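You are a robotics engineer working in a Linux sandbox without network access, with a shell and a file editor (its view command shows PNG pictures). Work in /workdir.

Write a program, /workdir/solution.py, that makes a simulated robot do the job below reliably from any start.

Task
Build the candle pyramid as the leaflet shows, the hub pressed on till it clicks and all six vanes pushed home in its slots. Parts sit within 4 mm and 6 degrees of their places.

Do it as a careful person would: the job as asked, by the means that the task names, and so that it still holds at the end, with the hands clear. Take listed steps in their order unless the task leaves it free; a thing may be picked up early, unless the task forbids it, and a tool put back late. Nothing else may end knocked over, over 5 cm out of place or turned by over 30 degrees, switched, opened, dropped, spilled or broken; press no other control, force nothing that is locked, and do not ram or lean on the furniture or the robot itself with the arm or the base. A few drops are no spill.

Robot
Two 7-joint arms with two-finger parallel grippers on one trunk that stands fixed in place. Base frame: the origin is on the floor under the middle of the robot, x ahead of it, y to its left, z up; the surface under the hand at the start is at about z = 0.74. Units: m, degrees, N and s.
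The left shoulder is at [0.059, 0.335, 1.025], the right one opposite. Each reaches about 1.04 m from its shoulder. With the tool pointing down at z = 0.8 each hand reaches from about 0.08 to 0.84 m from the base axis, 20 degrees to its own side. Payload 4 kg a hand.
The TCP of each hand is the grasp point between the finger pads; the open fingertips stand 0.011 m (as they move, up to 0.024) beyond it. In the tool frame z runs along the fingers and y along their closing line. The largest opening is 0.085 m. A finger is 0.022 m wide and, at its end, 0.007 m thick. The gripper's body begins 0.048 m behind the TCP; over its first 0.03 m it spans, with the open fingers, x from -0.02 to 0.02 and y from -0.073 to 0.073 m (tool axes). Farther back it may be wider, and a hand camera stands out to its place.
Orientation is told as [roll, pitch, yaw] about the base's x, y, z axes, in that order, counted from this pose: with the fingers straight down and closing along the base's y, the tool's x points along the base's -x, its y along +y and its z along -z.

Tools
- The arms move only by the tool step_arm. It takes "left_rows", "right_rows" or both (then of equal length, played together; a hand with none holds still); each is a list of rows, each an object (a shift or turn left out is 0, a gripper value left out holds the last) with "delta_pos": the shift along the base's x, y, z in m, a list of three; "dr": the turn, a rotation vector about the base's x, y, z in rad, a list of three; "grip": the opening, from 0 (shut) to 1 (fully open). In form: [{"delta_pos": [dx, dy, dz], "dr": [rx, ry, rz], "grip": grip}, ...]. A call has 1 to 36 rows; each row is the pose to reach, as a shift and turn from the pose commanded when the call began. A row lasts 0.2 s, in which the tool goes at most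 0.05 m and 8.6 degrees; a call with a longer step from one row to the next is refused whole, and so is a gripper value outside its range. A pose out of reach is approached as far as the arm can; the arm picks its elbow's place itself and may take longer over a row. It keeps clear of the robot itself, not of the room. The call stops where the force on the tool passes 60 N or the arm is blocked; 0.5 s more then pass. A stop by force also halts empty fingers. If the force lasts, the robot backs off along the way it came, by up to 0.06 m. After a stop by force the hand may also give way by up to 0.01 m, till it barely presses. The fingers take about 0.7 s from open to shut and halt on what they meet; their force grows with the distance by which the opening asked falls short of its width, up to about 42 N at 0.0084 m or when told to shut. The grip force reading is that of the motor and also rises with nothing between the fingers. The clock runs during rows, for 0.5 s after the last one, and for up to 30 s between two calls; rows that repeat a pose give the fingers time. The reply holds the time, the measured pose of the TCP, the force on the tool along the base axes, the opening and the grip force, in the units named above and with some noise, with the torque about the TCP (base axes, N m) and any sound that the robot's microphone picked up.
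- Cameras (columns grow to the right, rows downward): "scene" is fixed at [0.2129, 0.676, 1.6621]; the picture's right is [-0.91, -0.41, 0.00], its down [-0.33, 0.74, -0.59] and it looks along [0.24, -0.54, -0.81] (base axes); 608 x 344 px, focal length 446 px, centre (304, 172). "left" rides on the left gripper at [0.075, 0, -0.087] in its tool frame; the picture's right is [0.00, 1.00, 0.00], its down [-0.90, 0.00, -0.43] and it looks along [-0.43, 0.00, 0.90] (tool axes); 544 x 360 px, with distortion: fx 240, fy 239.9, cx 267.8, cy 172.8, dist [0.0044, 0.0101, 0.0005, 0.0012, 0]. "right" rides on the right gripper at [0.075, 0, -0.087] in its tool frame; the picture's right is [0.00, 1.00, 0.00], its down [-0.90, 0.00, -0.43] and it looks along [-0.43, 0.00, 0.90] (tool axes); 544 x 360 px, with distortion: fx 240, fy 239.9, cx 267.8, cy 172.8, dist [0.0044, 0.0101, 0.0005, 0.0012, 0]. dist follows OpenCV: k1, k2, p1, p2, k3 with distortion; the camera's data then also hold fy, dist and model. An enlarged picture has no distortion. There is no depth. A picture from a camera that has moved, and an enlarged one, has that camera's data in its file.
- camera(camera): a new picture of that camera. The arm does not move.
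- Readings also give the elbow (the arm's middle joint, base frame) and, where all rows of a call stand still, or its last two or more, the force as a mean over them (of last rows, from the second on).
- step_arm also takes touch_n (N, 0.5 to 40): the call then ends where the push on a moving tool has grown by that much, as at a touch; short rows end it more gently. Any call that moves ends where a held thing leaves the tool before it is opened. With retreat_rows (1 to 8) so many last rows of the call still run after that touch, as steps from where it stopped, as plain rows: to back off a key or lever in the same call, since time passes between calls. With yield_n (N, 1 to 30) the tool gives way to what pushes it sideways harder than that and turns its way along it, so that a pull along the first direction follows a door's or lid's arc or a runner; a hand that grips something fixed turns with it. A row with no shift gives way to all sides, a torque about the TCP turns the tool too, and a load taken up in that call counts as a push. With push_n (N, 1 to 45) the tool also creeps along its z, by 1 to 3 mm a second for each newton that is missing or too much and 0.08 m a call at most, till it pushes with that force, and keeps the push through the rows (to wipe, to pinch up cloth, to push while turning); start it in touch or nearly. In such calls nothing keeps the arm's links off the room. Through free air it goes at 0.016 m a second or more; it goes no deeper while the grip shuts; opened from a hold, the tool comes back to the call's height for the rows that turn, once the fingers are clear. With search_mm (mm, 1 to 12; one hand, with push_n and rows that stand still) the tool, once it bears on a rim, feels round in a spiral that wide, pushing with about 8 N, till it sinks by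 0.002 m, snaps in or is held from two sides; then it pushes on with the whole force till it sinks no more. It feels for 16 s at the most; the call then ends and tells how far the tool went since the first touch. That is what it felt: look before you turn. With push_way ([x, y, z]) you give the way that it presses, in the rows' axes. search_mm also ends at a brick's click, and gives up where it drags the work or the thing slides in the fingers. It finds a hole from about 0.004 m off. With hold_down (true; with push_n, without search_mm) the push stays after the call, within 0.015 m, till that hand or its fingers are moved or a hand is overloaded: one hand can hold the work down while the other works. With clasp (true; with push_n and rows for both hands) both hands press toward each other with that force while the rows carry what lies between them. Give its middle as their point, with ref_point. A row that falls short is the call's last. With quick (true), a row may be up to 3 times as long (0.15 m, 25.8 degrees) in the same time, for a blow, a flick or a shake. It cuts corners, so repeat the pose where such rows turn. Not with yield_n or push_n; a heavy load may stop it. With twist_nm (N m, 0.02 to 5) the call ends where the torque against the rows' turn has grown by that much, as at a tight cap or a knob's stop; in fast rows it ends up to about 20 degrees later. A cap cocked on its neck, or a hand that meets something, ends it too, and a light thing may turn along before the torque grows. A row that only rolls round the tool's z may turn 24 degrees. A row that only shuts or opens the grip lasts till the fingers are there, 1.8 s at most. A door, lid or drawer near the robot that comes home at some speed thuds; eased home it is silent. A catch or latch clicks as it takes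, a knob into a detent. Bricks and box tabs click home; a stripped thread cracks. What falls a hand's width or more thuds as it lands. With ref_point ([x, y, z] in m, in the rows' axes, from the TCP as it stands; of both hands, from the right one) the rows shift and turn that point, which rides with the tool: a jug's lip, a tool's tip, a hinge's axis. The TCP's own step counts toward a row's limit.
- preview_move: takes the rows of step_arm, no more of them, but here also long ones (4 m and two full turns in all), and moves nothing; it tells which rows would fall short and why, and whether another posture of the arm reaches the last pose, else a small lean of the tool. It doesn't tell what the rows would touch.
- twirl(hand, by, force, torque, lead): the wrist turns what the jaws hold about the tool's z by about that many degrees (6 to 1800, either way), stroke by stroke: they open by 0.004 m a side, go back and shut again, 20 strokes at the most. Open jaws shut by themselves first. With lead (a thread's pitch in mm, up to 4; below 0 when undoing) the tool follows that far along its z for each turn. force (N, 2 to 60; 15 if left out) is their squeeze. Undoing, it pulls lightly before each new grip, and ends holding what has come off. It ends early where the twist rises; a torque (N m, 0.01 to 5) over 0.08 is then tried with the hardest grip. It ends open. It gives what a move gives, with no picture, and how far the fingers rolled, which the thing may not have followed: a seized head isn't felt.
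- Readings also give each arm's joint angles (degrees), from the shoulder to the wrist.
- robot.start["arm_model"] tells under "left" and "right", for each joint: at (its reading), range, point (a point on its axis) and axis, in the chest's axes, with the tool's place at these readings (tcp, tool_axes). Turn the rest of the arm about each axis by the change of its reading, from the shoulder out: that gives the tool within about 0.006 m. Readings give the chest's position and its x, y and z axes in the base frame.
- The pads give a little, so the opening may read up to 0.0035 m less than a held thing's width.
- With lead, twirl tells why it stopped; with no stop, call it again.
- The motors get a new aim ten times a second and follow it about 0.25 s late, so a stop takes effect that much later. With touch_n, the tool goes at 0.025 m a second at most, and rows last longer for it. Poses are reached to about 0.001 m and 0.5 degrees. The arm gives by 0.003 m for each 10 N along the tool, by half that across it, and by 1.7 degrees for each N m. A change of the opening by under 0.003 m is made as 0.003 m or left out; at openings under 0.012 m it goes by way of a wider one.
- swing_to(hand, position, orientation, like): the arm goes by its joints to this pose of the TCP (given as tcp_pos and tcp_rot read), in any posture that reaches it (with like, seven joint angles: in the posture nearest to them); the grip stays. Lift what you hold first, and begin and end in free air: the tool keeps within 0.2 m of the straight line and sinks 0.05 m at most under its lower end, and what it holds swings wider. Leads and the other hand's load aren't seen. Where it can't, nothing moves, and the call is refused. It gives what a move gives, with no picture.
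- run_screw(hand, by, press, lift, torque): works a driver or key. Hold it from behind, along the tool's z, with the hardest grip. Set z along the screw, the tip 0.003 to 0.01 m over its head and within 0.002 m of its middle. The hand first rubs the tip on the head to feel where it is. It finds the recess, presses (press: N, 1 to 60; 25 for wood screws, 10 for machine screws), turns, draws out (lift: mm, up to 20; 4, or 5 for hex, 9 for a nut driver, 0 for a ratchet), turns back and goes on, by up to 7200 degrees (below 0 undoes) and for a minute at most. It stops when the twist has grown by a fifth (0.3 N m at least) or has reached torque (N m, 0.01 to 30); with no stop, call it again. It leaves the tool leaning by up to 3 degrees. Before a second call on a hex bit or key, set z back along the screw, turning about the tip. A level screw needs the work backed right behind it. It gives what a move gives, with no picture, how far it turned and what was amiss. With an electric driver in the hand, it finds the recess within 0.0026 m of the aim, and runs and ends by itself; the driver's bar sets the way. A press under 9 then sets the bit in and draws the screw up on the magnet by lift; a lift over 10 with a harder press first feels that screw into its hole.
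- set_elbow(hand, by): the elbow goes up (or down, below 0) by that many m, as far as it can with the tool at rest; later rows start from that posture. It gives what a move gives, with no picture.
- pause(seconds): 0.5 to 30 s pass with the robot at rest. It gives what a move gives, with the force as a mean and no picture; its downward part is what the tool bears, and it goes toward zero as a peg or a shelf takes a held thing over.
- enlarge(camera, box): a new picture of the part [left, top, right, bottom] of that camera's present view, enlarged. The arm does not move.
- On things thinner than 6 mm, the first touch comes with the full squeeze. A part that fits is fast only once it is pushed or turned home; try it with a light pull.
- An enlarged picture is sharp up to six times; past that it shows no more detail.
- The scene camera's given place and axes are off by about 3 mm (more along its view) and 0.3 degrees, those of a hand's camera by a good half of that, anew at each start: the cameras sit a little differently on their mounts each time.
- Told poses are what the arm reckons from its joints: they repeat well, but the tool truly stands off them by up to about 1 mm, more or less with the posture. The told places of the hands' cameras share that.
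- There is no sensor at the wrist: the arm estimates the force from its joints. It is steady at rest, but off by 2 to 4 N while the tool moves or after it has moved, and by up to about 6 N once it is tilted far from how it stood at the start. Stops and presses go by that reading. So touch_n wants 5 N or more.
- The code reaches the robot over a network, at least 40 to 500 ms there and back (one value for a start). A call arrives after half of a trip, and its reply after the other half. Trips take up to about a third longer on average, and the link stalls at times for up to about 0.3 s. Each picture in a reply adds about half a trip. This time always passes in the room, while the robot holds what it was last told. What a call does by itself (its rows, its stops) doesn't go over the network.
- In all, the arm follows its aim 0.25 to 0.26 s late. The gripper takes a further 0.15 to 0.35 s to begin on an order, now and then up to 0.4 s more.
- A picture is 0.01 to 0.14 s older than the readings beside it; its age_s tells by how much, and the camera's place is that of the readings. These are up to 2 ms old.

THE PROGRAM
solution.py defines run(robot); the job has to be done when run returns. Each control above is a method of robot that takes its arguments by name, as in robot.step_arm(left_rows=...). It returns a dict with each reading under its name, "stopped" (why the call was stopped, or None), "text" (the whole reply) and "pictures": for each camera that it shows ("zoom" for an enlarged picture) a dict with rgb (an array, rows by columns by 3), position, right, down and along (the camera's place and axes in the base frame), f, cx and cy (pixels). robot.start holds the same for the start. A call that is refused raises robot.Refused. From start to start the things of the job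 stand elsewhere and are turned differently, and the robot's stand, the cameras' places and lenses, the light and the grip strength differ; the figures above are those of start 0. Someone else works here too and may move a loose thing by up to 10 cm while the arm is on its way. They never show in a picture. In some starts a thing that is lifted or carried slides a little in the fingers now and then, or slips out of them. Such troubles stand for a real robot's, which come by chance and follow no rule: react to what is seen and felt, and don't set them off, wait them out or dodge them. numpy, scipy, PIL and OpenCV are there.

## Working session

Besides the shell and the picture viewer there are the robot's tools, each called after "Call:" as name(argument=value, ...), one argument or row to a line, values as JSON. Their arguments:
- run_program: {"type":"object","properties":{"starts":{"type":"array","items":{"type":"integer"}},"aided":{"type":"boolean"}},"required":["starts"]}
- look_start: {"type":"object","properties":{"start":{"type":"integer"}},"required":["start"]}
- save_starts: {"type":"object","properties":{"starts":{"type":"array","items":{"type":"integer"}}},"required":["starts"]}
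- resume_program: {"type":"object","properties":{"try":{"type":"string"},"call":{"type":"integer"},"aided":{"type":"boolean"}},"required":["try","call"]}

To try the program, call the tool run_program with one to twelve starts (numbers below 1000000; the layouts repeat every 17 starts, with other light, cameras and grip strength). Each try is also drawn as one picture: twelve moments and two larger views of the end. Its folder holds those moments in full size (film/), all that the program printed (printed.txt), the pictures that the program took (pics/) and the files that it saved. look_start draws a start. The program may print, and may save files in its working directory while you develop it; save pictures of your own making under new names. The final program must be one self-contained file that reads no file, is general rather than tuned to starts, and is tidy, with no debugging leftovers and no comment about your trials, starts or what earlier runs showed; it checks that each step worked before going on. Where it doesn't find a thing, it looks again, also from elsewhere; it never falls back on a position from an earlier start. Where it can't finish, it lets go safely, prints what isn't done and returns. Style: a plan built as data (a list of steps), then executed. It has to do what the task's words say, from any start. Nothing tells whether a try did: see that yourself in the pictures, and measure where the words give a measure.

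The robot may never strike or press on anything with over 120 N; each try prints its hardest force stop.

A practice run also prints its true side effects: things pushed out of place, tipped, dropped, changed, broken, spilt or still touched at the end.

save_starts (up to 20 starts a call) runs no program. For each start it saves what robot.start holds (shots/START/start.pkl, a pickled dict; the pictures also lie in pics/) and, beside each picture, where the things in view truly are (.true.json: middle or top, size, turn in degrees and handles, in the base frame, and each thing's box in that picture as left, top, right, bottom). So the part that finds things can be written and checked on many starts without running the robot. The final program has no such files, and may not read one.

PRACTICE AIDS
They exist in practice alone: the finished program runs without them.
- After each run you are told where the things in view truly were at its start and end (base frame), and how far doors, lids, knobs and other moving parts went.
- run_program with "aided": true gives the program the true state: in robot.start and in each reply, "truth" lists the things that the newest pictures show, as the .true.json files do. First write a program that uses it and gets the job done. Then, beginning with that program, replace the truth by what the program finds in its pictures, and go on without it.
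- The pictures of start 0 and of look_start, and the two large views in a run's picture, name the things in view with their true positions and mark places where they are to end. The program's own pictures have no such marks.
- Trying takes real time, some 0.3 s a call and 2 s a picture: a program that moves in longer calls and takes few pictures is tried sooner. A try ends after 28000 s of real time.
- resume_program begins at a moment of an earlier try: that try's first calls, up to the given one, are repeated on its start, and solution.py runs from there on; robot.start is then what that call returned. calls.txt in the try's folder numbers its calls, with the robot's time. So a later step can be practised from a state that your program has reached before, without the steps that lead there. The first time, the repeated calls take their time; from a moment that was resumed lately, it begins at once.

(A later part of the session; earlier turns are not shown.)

View /workdir/pics/m.png

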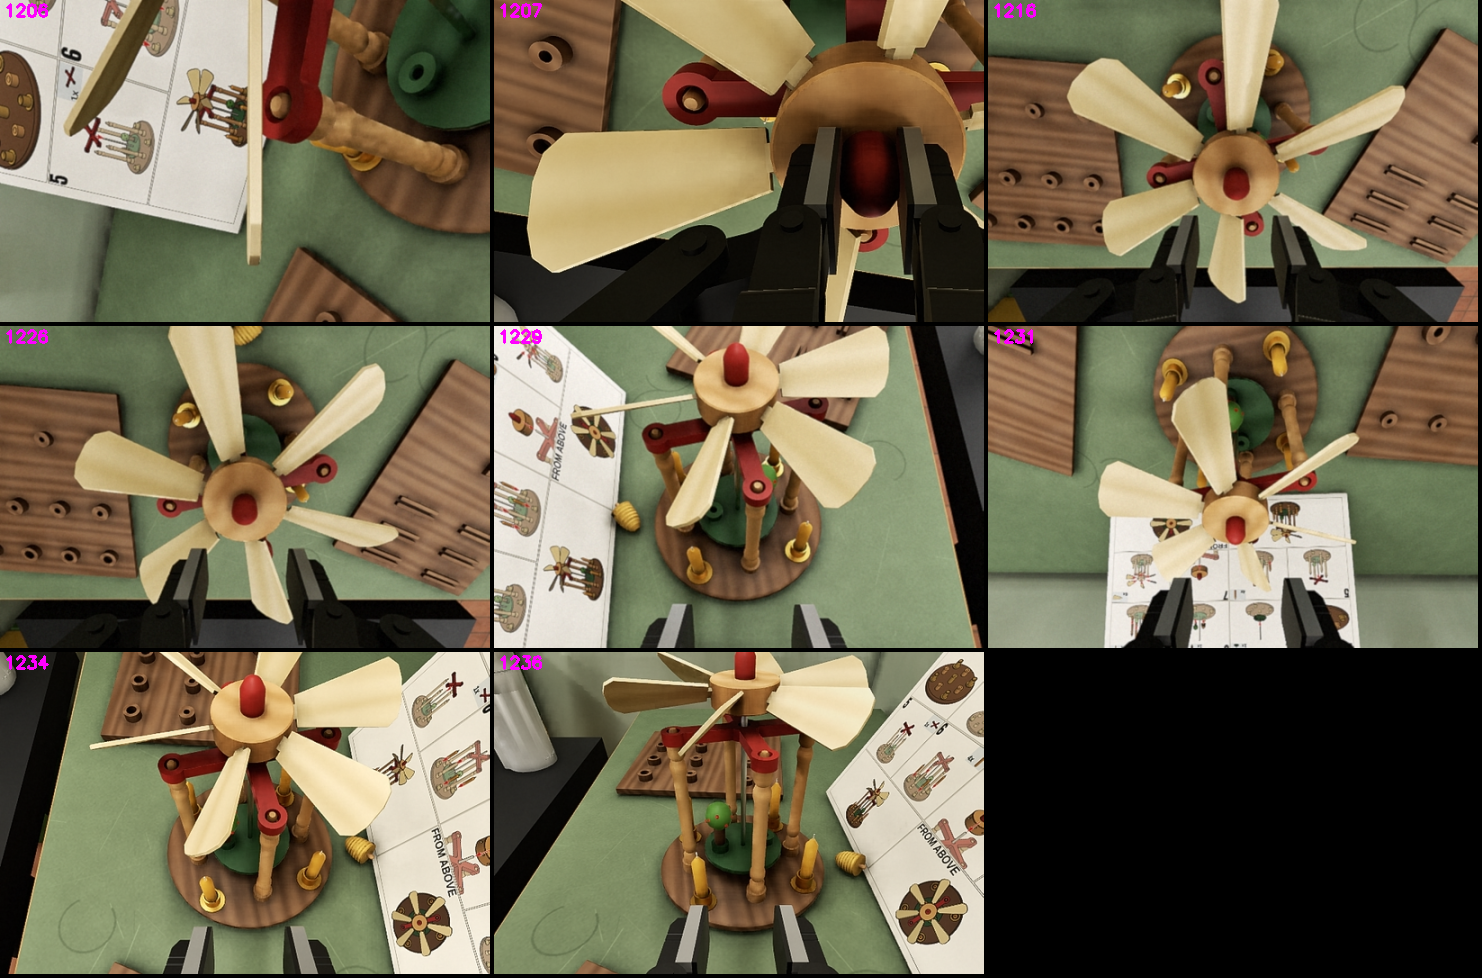

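```bash
cd /workdir; cat src/s6_cell.py
```

```text
# ---------------------------------------------------------------- moving and looking

# Places of the left camera for a look over the whole table (x, y, z, yaw, lean); the right one mirrors them.
SURVEY = [(0.48, 0.52, 1.22, 90, 25), (0.48, 0.2, 1.22, 90, 25), (0.54, 0.25, 1.2, 30, 5), (0.33, 0.22, 1.22, 0, 5)]
# Yaw and lean of the looks at the base from which the cameras' errors on their mounts are found.
CALIBRATION = [(0, 0), (90, 35), (120, 0), (240, 0)]
FURNITURE = ("leaflet", "post tray", "vane tray", "base")


def leaning(yaw, lean):
    """The tool's orientation at that yaw, with the fingers leant toward the camera's side."""
    return turn("z", yaw) @ FINGERS_DOWN @ turn("y", lean)


def backed(pose, distance):
    """The tool drawn back along its fingers."""
    return pose @ shift(0, 0, -distance)


def overhead(arm, x, y, z, yaw, lean):
    """The tool's pose for a place of the left camera, or for its mirror image."""
    pose = leaning(arm.sign * yaw, lean)
    return moved(pose, [x, arm.sign * y, z] - (pose @ arm.mount)[:3, 3])


class Cell:
    """The two arms, and the things on the table as far as they have been seen."""

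    def __init__(self, robot):
        self.robot = robot
        self.arms = [Arm(robot.start, side) for side in ("left", "right")]
        self.things, self.decoys, self.room, self.heard = [], [], None, ""
        self.rng, self.overviews, self.failures, self.surveyed = np.random.default_rng(1), 0, 0, False

    def call(self, name, **arguments):
        try:
            reply = getattr(self.robot, name)(**arguments)
        except self.robot.Refused as refusal:
            raise Trouble(f"{name} was refused: {refusal}") from None
        for arm in self.arms:
            if arm.side + "_tcp_pos" in reply:
                arm.read(reply)
        self.heard += str(reply.get("heard", ""))
        return reply

    def other(self, arm):
        return self.arms[arm is self.arms[0]]

    def first(self, kind):
        for thing in self.things:
            if thing.kind == kind:
                return thing
        raise Trouble(f"the {kind} is missing")

    def without(self, *things):
        return [thing for thing in self.things if thing not in things]

    def relocate(self, thing, pose):
        """Moves a thing in the model, with all that it carries."""
        change, thing.pose = pose @ inverse(thing.pose), pose
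        for arm in self.arms:
            if arm.held is thing:
                arm.grip = inverse(arm.pose) @ pose
        for rider in self.things:
            if rider.host is thing:
                self.relocate(rider, change @ rider.pose)

    # ---- moving

    def step(self, moves, **options):
        """One call of rows, given as poses for each arm that moves."""
        rows = {arm.side + "_rows": [dict(zip(("delta_pos", "dr"), np.array(between(arm.pose, pose)).tolist()))
                                     for pose in poses] for arm, poses in moves.items()}
        return self.call("step_arm", **rows, **options)

    def play(self, arm, route):
        """Follows a route through free air."""
        for first in range(0, len(route.rows), 21):
            chunk = route.rows[first:first + 21]
            stop = self.step({arm: chunk})["stopped"]
            by, rotation = between(arm.pose, chunk[-1])
            if stop or length(by) > 0.008 or length(rotation) > 0.06:
                raise Trouble(f"the {arm.side} hand did not get through: {stop}")

    def slide(self, arm, goal, stride=0.015, **options):
        """Goes straight to a pose nearby, and tells whether something stopped the hand."""
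        return bool(self.step({arm: [*path(arm.pose, goal, stride=stride)[1::2], goal]}, **options)["stopped"])

    def steer(self, arm, goal, **options):
        """Goes to a pose nearby more closely than one move does, and tells whether nothing stopped the hand."""
        return not any(length((arm.pose - goal)[:3, 3]) > 0.00035 and self.slide(arm, goal, **options) for _ in range(4))

    def route(self, arm, *goals):
        """The route to the first of the goals to which there is one."""
        outline, things, other = arm.outline(), self.without(arm.held), self.other(arm).body()
        return next(filter(None, (find_route(arm, arm.pose, arm.joints, goal, outline, things, other) for goal in goals)), None)

    def travel(self, arm, goal):
        route = self.route(arm, goal)
        if not route:
            raise Trouble(f"the {arm.side} hand finds no free way")
        self.play(arm, route)

    def set_fingers(self, arm, opening):
        self.call("step_arm", **{arm.side + "_rows": [{"grip": float(min(opening / WIDEST, 1))}]})

    def park(self, arm):
        """Takes the hand out of the way, and the arm back to a posture that leaves all joints room."""
        stuck = False
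        for _ in range(10):
            to_go = (arm.park - arm.pose)[:3, 3]
            if length(to_go) < 0.01:
                break
            route, stuck = not stuck and self.route(arm, arm.park, moved(arm.pose, to_go)), False
            if route:
                try:
                    self.play(arm, route)
                except Trouble:
                    stuck = True
            elif self.can_swing(arm):
                break
            else:
                self.edge_out(arm)
        else:
            raise Trouble(f"the {arm.side} hand finds no way out")
        if length(to_go) >= 0.01:
            self.swing_home(arm)
        elif np.abs(np.degrees(arm.joints) - PARK_JOINTS).max() > 25:
            with contextlib.suppress(Trouble):
                self.swing_home(arm)

    def can_swing(self, arm):
        """Whether the arm stays well clear of the things if its joints go straight to their places of rest."""
        postures = np.linspace(arm.joints, np.radians(PARK_JOINTS), 25)
        bodies = np.array([arm.body_at(arm.posture(joints)[0], joints) for joints in postures])
        return arm.pose[2, 3] > 1.05 and gaps(bodies, self.without(arm.held)).min() > 0.03

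    def edge_out(self, arm):
        """A short move, up and homeward if that can be, for a hand that has no route."""
        room, best = clearance(arm.outline(), self.without(arm.held), self.other(arm).body()), (-np.inf, None)
        for _ in range(80):
            size = self.rng.choice([0.3, 1])
            goal = moved(arm.pose, self.rng.normal(0.04 * UP, 0.04) * size, self.rng.normal(0, 0.15, 3) * size)
            poses = np.array([arm.pose, *path(arm.pose, goal, stride=0.015)])
            gap, followed = room(poses), arm.follow(arm.joints, poses[1:])
            worth = (goal[2, 3] - length((goal - arm.park)[:3, 3]) / 2 + 3 * gap[-1] + 50 * min(gap.min() - min(gap[0], 0.012), 0)
                     + 0.15 * bool(followed and gaps(followed[1], self.things).min() > 0))
            best = max(best, (worth, goal), key=lambda option: option[0])
        self.slide(arm, best[1], touch_n=12)

    def swing_home(self, arm):
        angles = Rotation.from_matrix((arm.park @ FINGERS_DOWN)[:3, :3]).as_euler("xyz", degrees=True)
        self.call("swing_to", hand=arm.side, position=arm.park[:3, 3].tolist(), orientation=angles.tolist(),
                  like=PARK_JOINTS.tolist())

    # ---- looking

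    def look(self, arm, points=None):
        """A picture of the hand's camera, enlarged round the points."""
        size = np.array(arm.lens["rgb"].shape[1::-1])
        low, high = np.zeros(2), size
        if points is not None:
            local = carry(inverse(arm.pose @ arm.mount), points)
            pixels = np.clip([arm.lens["cx"], arm.lens["cy"]] + arm.lens["f"] * local[:, :2] / local[:, 2:].clip(0.02), 0, size)
            span = size * np.clip(np.max((np.ptp(pixels, axis=0) + 24) / size), 1 / 6, 1)
            low = np.clip((pixels.min(axis=0) + pixels.max(axis=0) - span) / 2, 0, size - span)
            high = low + span
        reply = self.call("enlarge", camera=arm.side, box=[int(round(edge)) for edge in (*low, *high)])
        hands = [Thing("hand", hand.pose, hand_shape(hand.opening)) for hand in self.arms]
        return View(reply["pictures"]["zoom"], arm.side, arm.camera_error, hands)

    def look_from(self, arm, poses, points=None):
        """A list with one view, from the first of the poses to which there is a route, or from as near as the hand gets."""
        route = self.route(arm, *poses)
        if not route:
            return []
        with contextlib.suppress(Trouble):
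            self.play(arm, route)
        return [self.look(arm, points)]

    def aimed(self, arm, target, distance, yaw, lean):
        """The tool's pose from which the camera sees the target clear of the fingers."""
        camera = leaning(yaw, lean) @ arm.mount
        return moved(leaning(yaw, lean), target - distance * unit(camera[:3, 2] - 0.3 * camera[:3, 1]) - camera[:3, 3])

    def peer(self, arm, thing, margin, earlier):
        """The earlier views of a thing and a close one from another side, if the camera can get there."""
        middle, partner = thing.middle(), self.other(arm)
        distances = np.array([0.17, 0.24, 0.32]) + thing.shape.reach
        poses = np.array([self.aimed(arm, middle, *setting)
                          for setting in itertools.product(distances, range(0, 360, 30), (-25, -5, 45, 70))])
        eyes = (poses @ arm.mount)[:, :3, 3]
        costs = arm.strain(poses) + 5 * np.linalg.norm(eyes - middle, axis=1)
        costs += [length(between(arm.pose, pose)[1]) / 3 for pose in poses] + self.rng.uniform(0, min(self.failures, 2), len(poses))
        costs += 100 * (clearance(arm.outline(), self.things, partner.body())(poses) < 0.022)
        for view in earlier:
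            costs += 8 * (unit(eyes - middle) @ unit(view.camera[:3, 3] - middle) - 0.75).clip(0) / 0.25
        spots = carry(thing.pose, thing.shape.surface(thing.shape.reach / 3)[0])
        screens = self.without(thing) + [Thing("hand", partner.pose, hand_shape(partner.opening))]
        order = sorted(np.argsort(costs)[:40], key=lambda k: costs[k] + 4 * hidden(spots, eyes[k], screens).mean())
        around = np.concatenate([thing.corners() + offset for offset in np.r_[np.eye(3), -np.eye(3)] * margin])
        return [*earlier, *self.look_from(arm, poses[order[:12]], around)]

    def look_round(self, thing, margin, earlier=()):
        """The earlier views of a thing and two more, by the nearest hand that is free."""
        arm = min((arm for arm in self.arms if not arm.held), key=lambda arm: length(arm.points[1] - thing.middle()))
        self.park(self.other(arm))
        views = self.peer(arm, thing, margin, self.peer(arm, thing, margin, earlier))
        if not views:
            raise Trouble(f"no camera gets near the {thing.kind}")
        return views

    def overview(self):
        """Wide views of the whole table by each hand that is free, from other places each time."""
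        views, scatter = [], min(self.overviews, 2) / 2 * np.array([0.07, 0.08, 0.02, 25, 8])
        self.overviews += 1
        for arm in self.arms:
            self.park(arm)
        for arm in self.arms:
            if not arm.held:
                self.set_fingers(arm, WIDEST)
                for place in SURVEY:
                    places = [place + scatter * share * self.rng.uniform(-1, 1, 5) for share in (1, 1, 0.5, 0)]
                    views += self.look_from(arm, [overhead(arm, *place) for place in places])
                self.park(arm)
        return views

    def measure(self, thing, views, loose, reach=0.005, or_else=(), firm=None):
        """Fits a thing anew, from other poses as well if it fits poorly, and tells whether it was there.

        A fit within the firm freedom, if one is given, is preferred unless it is clearly worse.
        """
        others = self.without(thing)
        best = fit(thing.shape, thing.pose, views, loose, others, reach)
        for pose in or_else if best.quality < WELL_SEEN else ():
            match = fit(thing.shape, pose, views, loose, others, reach)
            best = match if match.quality > best.quality + 0.05 else best
        if firm is not None:
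            match = fit(thing.shape, thing.pose, views, firm, others, 0.004)
            best = match if match.quality > max(best.quality * 0.8, SEEN) else best
        if best.quality >= SEEN:
            self.relocate(thing, best.pose)
        return best.quality >= SEEN

    def locate(self, thing, views):
        """Finds a thing in wide views, and takes what it carries along in the model."""
        riders = [rider for rider in self.things if rider.host is thing or (rider.built and thing.kind == "base")]
        load = [(rider.shape, inverse(thing.pose) @ rider.pose) for rider in riders if not rider.built]
        known = self.without(thing, *riders)
        guesses = search(thing.kind, views, self.room, known + self.decoys, load, 0.3 if thing.kind in FURNITURE else 0.15)
        if not guesses:
            self.decoys = []
            raise Trouble(f"no {thing.kind} is to be seen")
        if thing.kind in FURNITURE:
            fits = [fit(thing.shape, pose, views, freedom([4, 4, 0.5], [0.1, 0.1, 2], pose), known, 0.012)
                    for pose in (thing.pose, *guesses[:6])]
            best = max(fits, key=lambda match: match.quality + 0.03 * (match is fits[0]))
            if best.quality < 0.2 and not self.surveyed and self.failures < 3:
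                raise Trouble(f"the {thing.kind} is not where it seemed to be")
            guesses = [best.pose]
        if thing.kind == "base":
            guesses = sorted((guesses[0] @ turn("z", yaw) for yaw in range(0, 360, 90)),
                             key=lambda pose: angle(pose[:3, 0], thing.pose[:3, 0]))
        self.relocate(thing, guesses[0])
        thing.sure = thing.kind in FURNITURE

    def spot(self, kind, views):
        """Adds a thing of a kind that the views show and that is not known yet, with what is kept on it."""
        thing = Thing(kind, np.eye(4))
        self.things += [Thing(name, pose, host=thing) for name, pose in KEPT.get(kind, ())]
        self.locate(thing, views)
        self.things.append(thing)

    def inspect(self, thing):
        """Finds out from close by how a loose thing lies. One that is not there is struck from the model."""
        views, others = [], self.without(thing)
        for _ in range(2):
            views = self.look_round(thing, 0.025, views)
            guesses = search(thing.kind, views, self.room, others)
            match = identify(thing.kind, guesses[:1] + [thing.pose] + guesses[1:], views, others)
            if not guesses or match.quality >= WELL_SEEN:
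                break
            thing.pose = match.pose
        if match.quality < (SEEN - min(self.failures, 6) / 100 if guesses else WELL_SEEN):
            self.things.remove(thing)
            self.decoys = self.decoys[-2:] + [thing]
            raise Trouble(f"the {thing.kind} is not where it seemed to be")
        if length(match.pose[:3, 3] - thing.pose[:3, 3]) > 0.01:
            thing.host = None
        thing.pose, thing.sure = match.pose, True

    def calibrate(self, views):
        """Finds each camera's error on its mount from looks at the base, and corrects the views for it."""
        base, looks = self.first("base"), {}
        for arm in self.arms:
            looks[arm.side] = []
            for yaw, lean in CALIBRATION:
                poses = [self.aimed(arm, base.middle(), distance, arm.sign * (yaw + off), lean)
                         for distance, off in ((0.38, 0), (0.33, 0), (0.33, 25), (0.33, -25))]
                looks[arm.side] += self.look_from(arm, poses, base.corners())
            self.park(arm)
        base.pose, errors = mounting_errors(base.pose, looks)
        for arm in self.arms:
            arm.camera_error = errors[arm.side]
        for view in views:
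            view.camera = view.told @ errors[view.side]

    def survey(self):
        """Finds all that is on the table."""
        for arm in self.arms:
            self.slide(arm, moved(arm.pose, UP * max(1.08 - arm.pose[2, 3], 0)), stride=0.04)
            self.swing_home(arm)
        views, self.things = self.overview(), []
        self.room = Room(views)
        for kind in (*FURNITURE, "hub", "turntable", "tree", "skep"):
            self.spot(kind, views)
        self.calibrate(views)
        for thing in self.things:
            if thing.kind in KEPT:
                self.measure(thing, views, freedom([2, 2, 0.5], [0.1, 0.1, 1], thing.pose))
        self.room.overhang, self.surveyed = 0.06, True
```

```bash
cd /workdir; cat src/s3_fit.py | sed -n 1,228p; grep -h audit runs/04[0358]_*/log.txt | awk '{print $(NF-3), $(NF-1), $NF}' | sort -k1,1 -k2,2n | awk '{k[$1]++; if(k[$1]<=6) printf "%s %s %s; ", $1,$2,$3} END{for(a in k) print a,k[a]}'
```

```text
# ---------------------------------------------------------------- measuring by edges

MOUNTING = [1.5, 1.5, 2.5], [0.2, 0.2, 0.2]
POSTURE_ERROR = 0.5 * MM
# The shares of a thing's edges that a fit has to find in the pictures.
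SEEN, WELL_SEEN = 0.3, 0.5


class Thing:
    """Something on the table: its kind, its pose, what carries it, and whether it has been built in."""

    def __init__(self, kind, pose, shape=None, host=None):
        self.kind, self.pose, self.shape, self.host = kind, pose, shape or SHAPES[kind], host
        self.built, self.sure, self.origin = False, True, None

    def middle(self):
        return carry(self.pose, self.shape.middle)

    def corners(self):
        return carry(self.pose, self.shape.corners)


def camera_pose(picture):
    axes = np.column_stack([picture[name] for name in ("right", "down", "along")])
    return moved(np.eye(4), picture["position"], Rotation.from_matrix(axes).as_rotvec())


def hidden(points, eye, things):
    """Which of the points lie behind one of the things."""
    behind, sight = np.zeros(len(points), bool), unit(points - eye)
    for thing in things:
        offset = thing.middle() - eye
        near = ~behind & (offset @ offset - (sight @ offset) ** 2 < thing.shape.reach ** 2)
        if near.any():
            back, skin = inverse(thing.pose), 4e-4 * (thing.kind == "hand")
            behind[near] = thing.shape.hides(carry(back, points[near] - sight[near] * 0.002), carry(back, eye), skin)
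    return behind


class View:
    """An enlarged picture together with the camera that took it and the hands as they stood."""

    def __init__(self, picture, side, correction, hands):
        self.told = camera_pose(picture)
        self.camera = self.told @ correction
        self.f, self.centre = picture["f"], np.array([picture["cx"], picture["cy"]]) - 0.5
        self.rgb = np.asarray(picture["rgb"], np.uint8)
        self.size = np.array(self.rgb.shape[1::-1])
        self.side, self.hands = side, hands

    def project(self, points):
        """The pixels and the depths of points of the base frame."""
        local = (points - self.camera[:3, 3]) @ self.camera[:3, :3]
        depth = np.maximum(local[..., 2], 1e-3)
        return self.centre + self.f * local[..., :2] / depth[..., None], depth

    def on_level(self, pixels, z):
        """Where the rays of the pixels meet a level."""
        rays = np.c_[(pixels - self.centre) / self.f, np.ones(len(pixels))] @ self.camera[:3, :3].T
        return self.camera[:3, 3] + rays * ((z - self.camera[2, 3]) / np.minimum(rays[:, 2:], -1e-3))

    def contains(self, pixels, border):
        return np.all((pixels >= border) & (pixels <= self.size - 1 - border), axis=-1)


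def sample(image, pixels):
    flat = pixels.reshape(-1, pixels.shape[-2], 2).astype(np.float32)
    values = cv2.remap(image, flat, None, cv2.INTER_LINEAR, borderMode=cv2.BORDER_REPLICATE)
    return values.reshape(pixels.shape[:-1] + image.shape[2:])


class Scan:
    """The edge strengths that a view shows across the edges of a shape, within some reach of them."""

    STEPS = 16

    def __init__(self, view, shape, pose, others, reach):
        eye = carry(inverse(pose), view.camera[:3, 3])
        pixel = length(eye - shape.middle) / view.f
        local, tangents = shape.edges(eye, max(5 * pixel, shape.reach / 45))
        points, tangents = carry(pose, local), tangents @ pose[:3, :3].T
        pixels, depth = view.project(points)
        along = view.project(points + 1e-4 * tangents)[0] - pixels
        keep = view.contains(pixels, 3) & (np.linalg.norm(along, axis=1) * depth / view.f > 2e-5)
        keep[keep] = ~hidden(points[keep], view.camera[:3, 3], [*view.hands, *others])
        self.points, self.pixels, depth, along = points[keep], pixels[keep], depth[keep], unit(along[keep])
        self.across = along[:, ::-1] * [-1, 1]
        flat = (self.pixels - view.centre) / view.f
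        self.normals = np.c_[self.across, -np.sum(self.across * flat, axis=1)] @ view.camera[:3, :3].T
        stride = np.maximum(reach / self.STEPS * view.f / depth, 0.4)
        self.step = stride * depth / view.f
        self.strength = np.zeros((len(depth), 2 * self.STEPS + 1), np.float32)
        if len(depth):
            blur = max(0.8, 0.6 * float(np.median(stride)))
            image = cv2.GaussianBlur(np.log(view.rgb.astype(np.float32) + 25), (0, 0), blur)
            offsets = np.arange(-self.STEPS, self.STEPS + 1) * stride[:, None]
            line = self.pixels[:, None] + offsets[..., None] * self.across[:, None]
            half = (blur * self.across)[:, None]
            change = sum(sample(image, line + k * along[:, None] + half) - sample(image, line + k * along[:, None] - half)
                         for k in (-2, 0, 2)) / 3
            grey = change.mean(axis=2, keepdims=True)
            self.strength = np.sqrt(grey[..., 0] ** 2 + 4 * np.mean((change - grey) ** 2, axis=2))
            self.strength *= view.contains(line, 1)

    def peaks(self):
        """For each step of each line the offset of the edge that is there, and its worth from 0 to 1."""
        before, here, after = self.strength[:, :-2], self.strength[:, 1:-1], self.strength[:, 2:]
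        fine = 0.5 * (before - after) / np.minimum(before - 2 * here + after, -1e-9)
        offsets = (np.arange(1 - self.STEPS, self.STEPS) + np.clip(fine, -0.5, 0.5)) * self.step[:, None]
        worth = np.maximum(here - 0.025, 0)
        return offsets, np.where((here >= before) & (here > after), worth / (worth + 0.08), 0)


class Match:
    """The result of a fit: the pose, the share of its edges that were seen, and how sure it is."""

    def __init__(self, pose, quality, count, covariance):
        self.pose, self.quality, self.count, self.covariance = pose, quality, count, covariance


def freedom(shifts, turns, frame=np.eye(4)):
    """How a pose may err: by shifts (mm) along and turns (degrees) about the axes of a frame.

    The columns are the twists about the base's origin for one standard deviation of each.
    """
    axes, origin = frame[:3, :3], frame[:3, 3]
    sliding = np.r_[axes * np.array(shifts) * MM, np.zeros((3, 3))]
    turning = np.r_[np.cross(origin, axes.T).T, axes] * np.radians(turns)
    return np.c_[sliding, turning]


def twisted(pose, twist, centre):
    """The pose after a twist about the base's origin, carried out about a point near the thing."""
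    return shift(*(centre + twist[:3] + np.cross(twist[3:], centre))) @ spin(twist[3:]) @ shift(*-centre) @ pose


def best_guess(scans, slopes, rng):
    """The errors, in standard deviations, that put the most edges of a model on edges of the pictures."""
    offsets, worth = (np.concatenate(part) for part in zip(*(scan.peaks() for scan in scans)))
    step = np.concatenate([scan.step for scan in scans])
    chosen = rng.permutation(len(step))[:260]
    offsets, worth, step, slopes = offsets[chosen], worth[chosen], step[chosen], slopes[chosen]
    grid = np.arange(-4 * Scan.STEPS, 4 * Scan.STEPS + 1) / 2
    apart = (grid[None, :, None] - (offsets / step[:, None])[:, None]).astype(np.float32) ** 2
    rows, tries = np.arange(len(step)), rng.normal(size=(900, slopes.shape[1])) * 1.3
    for width in (2.5, 1.8, 1.3, 1.0, 0.7):
        table = np.max(worth[:, None].astype(np.float32) * np.exp(-apart / (2 * width ** 2)), axis=2)
        index = np.clip(np.rint(2 * (tries @ slopes.T) / step + 4 * Scan.STEPS), 0, len(grid) - 1).astype(int)
        score = table[rows, index].mean(axis=1) - 0.002 * np.sum(tries ** 2, axis=1)
        elite = tries[np.argsort(-score)[:40]]
        spread = elite[rng.integers(40, size=600)] - elite[rng.integers(40, size=600)]
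        tries = np.r_[elite, elite[rng.integers(12, size=600)] + 0.5 * spread]
    return elite[0]


def edge_equations(scans, slopes, error, width):
    """The distance from each model edge to its likeliest picture edge, with a weight."""
    offsets, worth = (np.concatenate(part) for part in zip(*(scan.peaks() for scan in scans)))
    step = np.concatenate([scan.step for scan in scans])
    width = np.maximum(width, 1.5 * step)
    misses = offsets - (slopes @ error)[:, None]
    likely = worth / (1 + (misses / width[:, None]) ** 2) ** 2
    rows, best = np.arange(len(step)), likely.argmax(axis=1)
    return misses[rows, best], likely[rows, best], width


def fit(shape, pose, views, loose, others=(), reach=0.005):
    """Fits the edges of a shape to the views, starting at a pose that may err as `loose` says.

    Among several views each may be off a little by itself, as the arm's posture makes it.
    """
    count, start, centre = loose.shape[1], pose, carry(pose, shape.middle)
    own = np.split(np.eye(3 * len(views)) * POSTURE_ERROR * (len(views) > 1), len(views))
    total, rng = np.zeros(count + 3 * len(views)), np.random.default_rng(0)
    for stage, span in enumerate([reach] * (reach > 0.0035) + [min(reach, 0.003), 0.0012]):
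        scans = [Scan(view, shape, moved(pose, off @ total[count:]), others, span) for view, off in zip(views, own)]
        slopes = np.concatenate([np.c_[np.c_[scan.normals, np.cross(scan.points, scan.normals)] @ loose, scan.normals @ off]
                                 for scan, off in zip(scans, own)])
        if len(slopes) < 15:
            return Match(start, 0.0, len(slopes), loose @ loose.T)
        error = np.zeros_like(total)
        if stage == 0:
            error[:count] = best_guess(scans, slopes[:, :count], rng)
        for width in span * np.array([0.25, 0.25, 0.18, 0.18, 0.14, 0.14]):
            misses, weights, widths = edge_equations(scans, slopes, error, width)
            trust = weights / widths ** 2 * min(1.0, 60 / len(slopes))
            information = slopes.T @ (slopes * trust[:, None]) + np.eye(len(total))
            error += np.linalg.solve(information, slopes.T @ (trust * misses) - (total + error))
        total += error
        pose = twisted(start, loose @ total[:count], centre)
    covariance = loose @ np.linalg.inv(information)[:count, :count] @ loose.T
    match = Match(pose, float(np.mean(np.minimum(weights / 0.5, 1))), len(slopes), covariance)
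    plainer = fit(shape.shaded, start, views, loose, others, reach) if shape.shaded and match.quality < WELL_SEEN else match
    return plainer if plainer.quality > match.quality else match


def mounting_errors(base, views):
    """The base's pose and each camera's error on its mount, from views of the base per hand."""
    errors = {side: np.eye(4) for side in views}
    for reach in (0.007, 0.003):
        information, pull = np.eye(6 + 6 * len(views)), np.zeros(6 + 6 * len(views))
        standing = freedom([5, 5, 1], [0.1, 0.1, 2], base)
        for k, side in enumerate(views):
            own = slice(6 + 6 * k, 12 + 6 * k)
            so_far = np.concatenate(between(np.eye(4), errors[side]))
            pull[own] = -so_far / np.diag(freedom(*MOUNTING))
            for view in views[side]:
                view.camera = view.told @ errors[side]
                match = fit(SHAPES["base"], base, [view], freedom([2.5] * 3, [0.6, 0.6, 1], base), reach=reach)
                if match.quality > 0.3:
                    by, rotation = between(base, match.pose)
                    slopes = np.zeros((6, len(pull)))
                    slopes[:, :6] = standing
                    slopes[:, own] = -freedom(*MOUNTING, view.camera)
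                    posture = freedom([0.3] * 3, [0.03] * 3, view.camera)
                    trust = slopes.T @ np.linalg.inv(match.covariance + posture @ posture.T)
                    information += trust @ slopes
                    pull += trust @ np.r_[by - np.cross(rotation, base[:3, 3]), rotation]
        solution = np.linalg.solve(information, pull).reshape(-1, 6)
        base = twisted(base, standing @ solution[0], base[:3, 3])
        for side, error in zip(views, solution[1:]):
            errors[side] = errors[side] @ moved(np.eye(4), *np.split(freedom(*MOUNTING) @ error, 2))
    for side in views:
        for view in views[side]:
            view.camera = view.told @ errors[side]
    return base, errors
candle 0.44 108; candle 0.45 112; candle 0.45 87; candle 0.47 100; candle 0.47 101; candle 0.47 125; post 0.40 479; post 0.43 366; post 0.44 487; post 0.48 467; post 0.55 433; post 0.55 456; skep 0.32 113; skep 0.35 244; skep 0.35 256; skep 0.37 146; skep 0.38 105; skep 0.38 148; tree 0.43 46; tree 0.44 93; tree 0.47 48; tree 0.49 72; tree 0.51 58; tree 0.54 27; vane 0.15 255; vane 0.28 221; vane 0.28 300; vane 0.29 222; vane 0.34 341; vane 0.35 191; vane 127
candle 84
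tree 25
skep 25
post 16
```

```bash
cd /workdir; sed -n 1,150p src/s4_search.py; grep -n "skep\|tree\|PEG\|FIGURE" src/s2_shapes.py
```

```text
# ---------------------------------------------------------------- finding by colour

# Mean and spread of hue (from yellow toward red), chroma and log brightness, once the table is a standard green.
TABLE_GREEN = np.array([123.0, 143.0, 101.0])
COLOURS = {
    "table": ((-23.5, 0.34, 4.95), (4.5, 0.045, 0.28)),
    "wood": ((40.5, 0.44, 4.55), (4.5, 0.07, 0.36)),
    "paper": ((0.0, 0.05, 5.45), (60.0, 0.06, 0.2)),
    "red": ((79.0, 0.88, 4.3), (4.5, 0.18, 0.4)),
    "wax": ((18.0, 1.0, 5.0), (4.0, 0.22, 0.4)),
    "brass": ((16.0, 0.75, 5.0), (7.0, 0.35, 0.45)),
    "beech": ((27.0, 0.55, 5.0), (4.0, 0.16, 0.37)),
    "maple": ((24.0, 0.48, 5.1), (4.0, 0.12, 0.35)),
    "veneer": ((17.0, 0.28, 5.15), (5.5, 0.16, 0.4)),
    "straw": ((14.0, 0.8, 5.2), (3.5, 0.13, 0.3)),
    "leaf": ((-25.5, 0.87, 5.05), (5.0, 0.14, 0.35)),
    "fir": ((-42.0, 0.62, 4.55), (4.0, 0.13, 0.3)),
}
RIM = 0.008


class Room:
    """The light and the table's place, as the first wide views show them."""

    def __init__(self, views):
        self.gains = {side: white_balance([view for view in views if view.side == side]) for side in ("left", "right")}
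        spots = np.array([[(x / 100, y / 100, TABLE) for y in range(-85, 86)] for x in range(10, 70)])
        green = sum(sample(evidence(view, self, ["table"], ())[0], view.project(spots)[0] + 1) for view in views).clip(-1, 1)
        width = round(TABLE_SIZE[1] * 100)
        near, side = max(itertools.product(range(30), range(spots.shape[1] - width)),
                         key=lambda corner: green[corner[0]:, corner[1]:corner[1] + width].sum())
        self.corner, self.overhang = spots[near, side, :2] - 0.005, 0.0

    def on_table(self, points, margin=0.0):
        offsets = points[..., :2] - self.corner
        return np.all((offsets > margin) & (offsets < TABLE_SIZE - margin), axis=-1)

    def in_bounds(self, points):
        """Which points are inside the table's pale rim, or beyond its near edge no farther than a part may overhang."""
        beyond = points[..., 0] < self.corner[0] - RIM
        return self.on_table(points + beyond[..., None] * [self.overhang, 0, 0], RIM)


def white_balance(views):
    """The gains that turn the greener half of what these views show at the table's place into the standard green."""
    spots, colours = np.array([(x / 100, y / 100, TABLE) for x in range(28, 85) for y in range(-60, 61)]), [np.zeros((0, 3))]
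    for view in views:
        pixels, depth = view.project(spots)
        u, v = pixels[(depth > 0) & np.all((pixels > 0) & (pixels < view.size), axis=1)].astype(int).T
        colours.append(cv2.blur(view.rgb, (3, 3))[v, u])
    colours = np.concatenate(colours)
    colours = colours[colours[:, 1] > 45]
    if len(colours) < 100:
        raise Trouble("the table is not to be seen")
    greenness = np.log(colours + 10) @ [-1, 2, -1]
    return TABLE_GREEN / np.median(colours[greenness > np.percentile(greenness, [10, 85]).mean()], axis=0)


def covered(view, things):
    """The pixels that the hands and the things take up, apart from the dark faces that parts may lie on."""
    mask = np.zeros(view.rgb.shape[:2], np.uint8)
    for thing in [*view.hands, *things]:
        for solid in thing.shape.solids:
            pixels, depth = view.project(carry(thing.pose, solid.corners))
            if solid.colour not in ("wood", "fir") and (depth > 0.01).sum() > 2:
                cv2.fillConvexPoly(mask, cv2.convexHull(np.rint(pixels[depth > 0.01]).astype(np.int32)), 1)
    return cv2.dilate(mask, np.ones((5, 5), np.uint8)) > 0


def evidence(view, room, colours, things):
    """Per colour a map from -1 (something else) over 0 (hidden, or a known thing) to 1, framed by zeros."""
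    rgb = np.ascontiguousarray(cv2.GaussianBlur(view.rgb, (0, 0), 0.7).transpose(2, 0, 1))
    logs, clipped = np.log(rgb * np.float32(room.gains[view.side])[:, None, None] + 10), rgb >= 248
    telling = 1 - clipped.mean(axis=0, dtype=np.float32)

    def likelihood(colour):
        """A channel at its limit may truly be brighter, and is taken to be as bright as suits the colour."""
        hue, chroma, _ = COLOURS[colour][0]
        tint = np.float32([[[np.sin(np.radians(hue))]], [[0]], [[-np.cos(np.radians(hue))]]]) * chroma
        red, green, blue = np.where(clipped, (logs - tint).max(axis=0) + tint, logs)
        features = np.degrees(np.arctan2(red - green, green - blue)), np.hypot(red - green, green - blue), green
        return sum(-0.5 * ((feature - mean) / spread) ** 2 - float(np.log(spread)) * telling
                   for feature, mean, spread in zip(features, *COLOURS[colour]))

    ground = {name: likelihood(name) for name in ("table", "wood")}
    seen, maps = ~covered(view, things), []
    for colour in colours:
        rival = np.max([value for name, value in ground.items() if name != colour], axis=0).clip(-4.0)
        maps.append(np.pad(np.clip((likelihood(colour) - rival) / 2, -1, 1) * seen, 1))
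    return np.maximum(maps, np.max(maps, axis=0).clip(None, 0)).astype(np.float32)


class Pattern:
    """The coloured surface of one or more shapes, as a few weighted points."""

    def __init__(self, members, rng):
        found = [(shape.surface(min(0.008, shape.reach / 14)), pose) for shape, pose in members]
        points = np.concatenate([carry(pose, part[0]) for part, pose in found])
        normals = np.concatenate([part[1] @ pose[:3, :3].T for part, pose in found])
        colours = np.concatenate([part[2] for part, _ in found])
        self.colours = [name for name in COLOURS if np.sum(colours == name) > 12]
        groups = [rng.permutation(np.flatnonzero(colours == name))[:200 // len(self.colours)] for name in self.colours]
        chosen = np.concatenate(groups)
        self.points, self.normals = points[chosen].astype(np.float32), normals[chosen].astype(np.float32)
        self.colour = np.repeat(np.arange(len(groups)), [len(group) for group in groups])

    def scores(self, poses, views, maps, every=1):
        """For each pose how much of the views bears it out, above all in its weakest colour."""
        points, normals, colour = self.points[::every], self.normals[::every], self.colour[::every]
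        weights, total = np.eye(len(self.colours), dtype=np.float32)[colour], 0.0
        for view, table in zip(views, maps):
            seen = (inverse(view.camera) @ poses).astype(np.float32)
            place = [seen[:, k, :3] @ points.T + seen[:, k, 3:] for k in range(3)]
            depth = np.maximum(place[2], 0.05)
            area = -sum(place[k] * (seen[:, k, :3] @ normals.T) for k in range(3)) / depth ** 3
            u, v = (np.clip(flat / depth * float(view.f) + float(centre) + 1.5, 0, size + 1).astype(np.int32)
                    for flat, centre, size in zip(place, view.centre, view.size))
            total = total + (table[colour, v, u] * area.clip(0)) @ weights * (view.camera[2, 3] - TABLE) ** 2
        total = total / weights.sum(axis=0)
        return 2 * (total.min(axis=1) + total.mean(axis=1))


def spins(vectors):
    poses = np.tile(np.eye(4), (len(vectors), 1, 1))
    poses[:, :3, :3] = Rotation.from_rotvec(vectors).as_matrix()
    return poses


def levels(things):
    """The heights at which a loose part may lie: on the table, on a tray or the base, or on the turntable."""
    return [TABLE, TRAY_TOP] + [thing.pose[2, 3] + DISC_TOP * MM for thing in things if thing.kind == "turntable" and thing.built]


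def search(kind, views, room, known, load=(), least=0.3):
    """Poses at which the colours of the views suggest a thing of this kind with its load, best first."""
    rng, shape, loose = np.random.default_rng(len(views)), SHAPES[kind], kind in RESTS
    pattern = Pattern([(LEAFLET_MARGIN if kind == "leaflet" else shape, np.eye(4)), *load], rng)
    lifts = np.array(levels(known)) - TABLE
    maps = [evidence(view, room, pattern.colours, known) for view in views]
    for view, table in zip(views, maps) if loose else ():
        pixels = np.argwhere(table.max(axis=0) > 0)
        table[(slice(None), *pixels[~room.in_bounds(view.on_level(pixels[:, ::-1] - 1, TABLE))].T)] = 0

    def settled(poses, lift):
        lowest = (poses[:, 2, :3] @ shape.corners.T).min(axis=1) + poses[:, 2, 3]
        poses[:, 2, 3] += TABLE + np.clip(lift(lowest - TABLE), 0, (lifts[-1] + MM) * loose) - lowest
        return poses

24:def skep_solids(ribbed):
25:    """A skep on its peg. Unless it is ribbed, its coils show in its outline alone."""
26:    coils = [(round(PEG + 4.375 * (k + half), 3), radius * share) for k, radius in enumerate((15, 15, 14.8, 14.4, 13.8, 12.8, 11.3, 8.8))
29:            Lathe("peg", [(0, 2), (1.5, 3), (PEG, 3)])]
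33:POST_CIRCLE, CUP_CIRCLE, FIGURE_CIRCLE = 68.0, 89.0, 30.0
34:DISC_LOW, DISC_TOP, FIGURE_SOCKET_TOP, SHAFT_TOP = 18.0, 24.0, 34.0, 208.5
36:PEG, TENON, SLOT_DEPTH, POST_LENGTH, VANE_LENGTH, CROSS_TOP = 9.0, 12.0, 18.0, 176.0, 107.0, 11.0
51:        + [socket("fir", DISC_TOP, FIGURE_SOCKET_TOP, 11, 4.25, at) for at in ring(FIGURE_CIRCLE, 2)]),
52:    "tree": Shape(
54:         Lathe("bark", [(PEG, 7), (33, 7)]),
55:         Lathe("peg", [(0, 2), (1.5, 3), (PEG, 3)])]),
56:    "skep": Shape(skep_solids(ribbed=True), shaded=Shape(skep_solids(ribbed=False))),
99:RESTS = {"turntable": (0, 18, 36, 105), "tree": (0, 55, 78, 100), "skep": (0, 98), "post": (0, 90), "candle": (0, 90),
```

```bash
cd /workdir/dev; cat wrap.py | head -70; cat lib.py | head -20; grep -n "def read" -A12 ../src/s5_arms.py
```

```text
# ================= dev wrapper
import pickle, time, os, traceback
np.set_printoptions(precision=2, suppress=True, linewidth=200)
_T0 = time.process_time(); _S = dict(calls=0, t=0.0, views=0, fits=[], robot=None)
def note(*a):
    with open('log.txt', 'a') as f: print(f"[{_S['calls']} {_S['t']:.0f}s c{time.process_time()-_T0:.0f}]", *a, file=f)
def show(T): return f"{T[:3,3]*1000} tilt {angle(T[:3,2],UP):.1f}@{heading(T[:3,2]):.0f} yaw {heading(T[:3,0]):.1f}"
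def _kind(shape): return next((k for k, v in SHAPES.items() if v is shape), '?')
_call = Cell.call
def _logged_call(self, name, **a):
    _S['calls'] += 1
    r = _call(self, name, **a); _S['t'] = r.get('time', _S['t']); _S['last'] = {**_S['last'], **{k: v for k, v in r.items() if 'times;' not in k and 'stopped in' not in k}}
    if name != 'enlarge':
        sides = [s for s in ('left', 'right') if s + '_rows' in a or a.get('hand') == s]
        opts = {k: v for k, v in a.items() if not k.endswith('_rows') and k not in ('position', 'orientation', 'like', 'push_way')}
        snd = [l for l in r['text'].splitlines() if any(w in l.lower() for w in ('heard', 'felt', 'search'))]
        for s in sides:
            rows = a.get(s + '_rows', [])
            note('.', name, s, len(rows), rows[0].get('grip', '') if rows else '', opts or '', r[s + '_tcp_pos'], r[s + '_tcp_rot'], 'F', r[s + '_ft_force'], 'w', r[s + '_gripper_width'], 'q', np.round(r[s + '_joint angles']).astype(int), (r['stopped'] or '')[:90], *snd)
    return r
Cell.call = _logged_call
_look = Cell.look
def _logged_look(self, arm, points=None):
    v = _look(self, arm, points)
    for h, a in zip(v.hands, self.arms): h.opening = a.opening
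    v.n = _S['calls']; v.truth = _S['last'].get('truth'); return v
Cell.look = _logged_look
def _keep(tag, kind, start, m, views, others):
    by, ro = between(start, m.pose); c = SHAPES[kind].middle
    note(tag, kind, 'q %.2f n %d' % (m.quality, m.count), 'views', [v.n for v in views], 'moved', (carry(m.pose, c) - carry(start, c)) * 1000, np.degrees(ro), '->', show(m.pose))
    _S['fits'].append(dict(tag=tag, kind=kind, start=start, pose=m.pose, q=m.quality, call=_S['calls'], others=[(t.kind, t.pose) for t in others if t.kind in SHAPES],
        views=[dict(n=v.n, side=v.side, camera=v.camera, told=v.told, f=v.f, centre=v.centre, hands=[(h.pose, h.opening) for h in v.hands]) for v in views]))
_depth = [0]
def _wrapfit(name):
    f = globals()[name]
    def g(*a, **k):
        _depth[0] += 1
        try: m = f(*a, **k)
        finally: _depth[0] -= 1
        if not _depth[0]:
            if name == 'fit' and _S.get('many') is not None: _S['many'].append((a, m))
            elif name == 'fit': _keep(name, _kind(a[0]), a[1], m, a[2], a[4] if len(a) > 4 else ())
            elif name == 'identify': _keep(name, a[0], a[1][0], m, a[2], a[3])
            elif name == 'fit_turned': _keep(name, a[0], a[1], m, a[2], a[4])
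            else: note(name, show(m[0]), {s: np.r_[e[:3, 3] * 1000, np.degrees(between(np.eye(4), e)[1])] for s, e in m[1].items()})
        return m
    globals()[name] = g
for _n in ('fit', 'identify', 'fit_turned', 'mounting_errors'): _wrapfit(_n)
_search = search
def search(kind, *a):
    r = _search(kind, *a); note('search', kind, len(r), *([show(r[0])] if r else [])); return r
_Trouble_init = Trouble.__init__
def _trouble(self, *a): Exception.__init__(self, *a); note('TROUBLE', *a, '| in', ' < '.join(x.name for x in traceback.extract_stack()[-2::-1] if x.name not in ('g', '_logged_step', '_logged_call'))[:60])
Trouble.__init__ = _trouble
def _state(b):
    ix = lambda t: b.things.index(t) if t in b.things else None
    return dict(start=_S['start'], room=b.room.__dict__, call=_S['calls'], things=[dict(kind=t.kind, pose=t.pose, host=ix(t.host), built=t.built, sure=t.sure) for t in b.things],
                arms=[dict(held=ix(a.held), grip=a.grip, width=a.width, camera_error=a.camera_error) for a in b.arms], reading={k: v for k, v in _S['last'].items() if k not in ('pictures', 'truth')})
def _restore(b, st):
    b.room = Room.__new__(Room); b.room.__dict__ = st.get('room') or dict(gains=st['gains'], corner=np.array([.24, -.675])); b.room.overhang = .06; b.things = [Thing(t['kind'], t['pose']) for t in st['things']]
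    for t, d in zip(b.things, st['things']): t.host, t.built, t.sure = None if d['host'] is None else b.things[d['host']], d['built'], d['sure']
    for a, d in zip(b.arms, st['arms']):
        a.held, a.grip, a.width, a.camera_error = None if d['held'] is None else b.things[d['held']], d['grip'], d['width'], d['camera_error']; a.read(st['reading'])
    b.surveyed = True; b.overviews = 1
_carry_out = Builder.carry_out
def _logged_step(self, step):
    pickle.dump(_state(self), open(f"state_{_S['calls']}.pkl", 'wb')); note('===== STEP', step.kind)
    if step.kind == STOP_AT or (STOP_AT == 'next' and len(self.to_do()) < _S.setdefault('stage', len(self.to_do()))): raise SystemExit
import glob,pickle,json,sys,time,os
sys.path.insert(0,'/workdir/dev')
_src=''.join(open(f).read() for f in sorted(glob.glob('/workdir/src/s*.py')))
open('/tmp/core_src.py','w').write(_src)
exec(compile(_src,'/tmp/core_src.py','exec'))
def note(*a): pass
from meas import load,save,ortho
np.set_printoptions(precision=4,suppress=True,linewidth=170)
CAMERA = shift(0.075, 0, -0.087) @ turn('y', -25.5) @ turn('z', 90)
def pview(pic,opening=0.085,corr=np.eye(4)):
    v=View(pic,None,corr,[]); v.hands=[Thing("hand",v.told@inverse(CAMERA),hand_shape(opening))]; return v
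def draw(view,items,others=(),scale=1):
    im=cv2.resize(view.rgb,None,fx=scale,fy=scale,interpolation=cv2.INTER_CUBIC)
    for it in items:
        shape,pose=it[:2]
        s=Scan(view,shape,pose,[o for o in others if o.pose is not pose],0.0012)
        if not len(s.step): continue
        m,w,wd=edge_equations([s],np.zeros((len(s.step),1)),np.zeros(1),0.00017)
        for p,ok in zip(s.pixels,(w>0.08)&(abs(m)<2*wd)):
            cv2.circle(im,tuple(np.rint(((p+0.5)*scale-0.5)*16).astype(int)),16,(0,255,255) if ok else (255,0,255),-1,cv2.LINE_AA,4)
110:    def read(self, reply):
111-        rotation = Rotation.from_euler("xyz", reply[self.side + "_tcp_rot"], degrees=True).as_rotvec()
112-        self.pose = moved(FINGERS_DOWN, reply[self.side + "_tcp_pos"], rotation)
113-        self.joints = np.radians(reply[self.side + "_joint angles"])
114-        self.opening = float(np.clip(reply[self.side + "_gripper_width"], 0, WIDEST))
115-        self.force = np.array(reply[self.side + "_ft_force"])
116-        if self.held:
117-            self.held.pose = self.pose @ self.grip
118-
119-    def posture(self, joints):
120-        """The tool's pose, and a point and the direction of each joint's axis."""
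121-        change = (joints - self.zero)[:, None, None]
122-        links = np.eye(4) + np.sin(change) * self.twists + (1 - np.cos(change)) * (self.twists @ self.twists)
```

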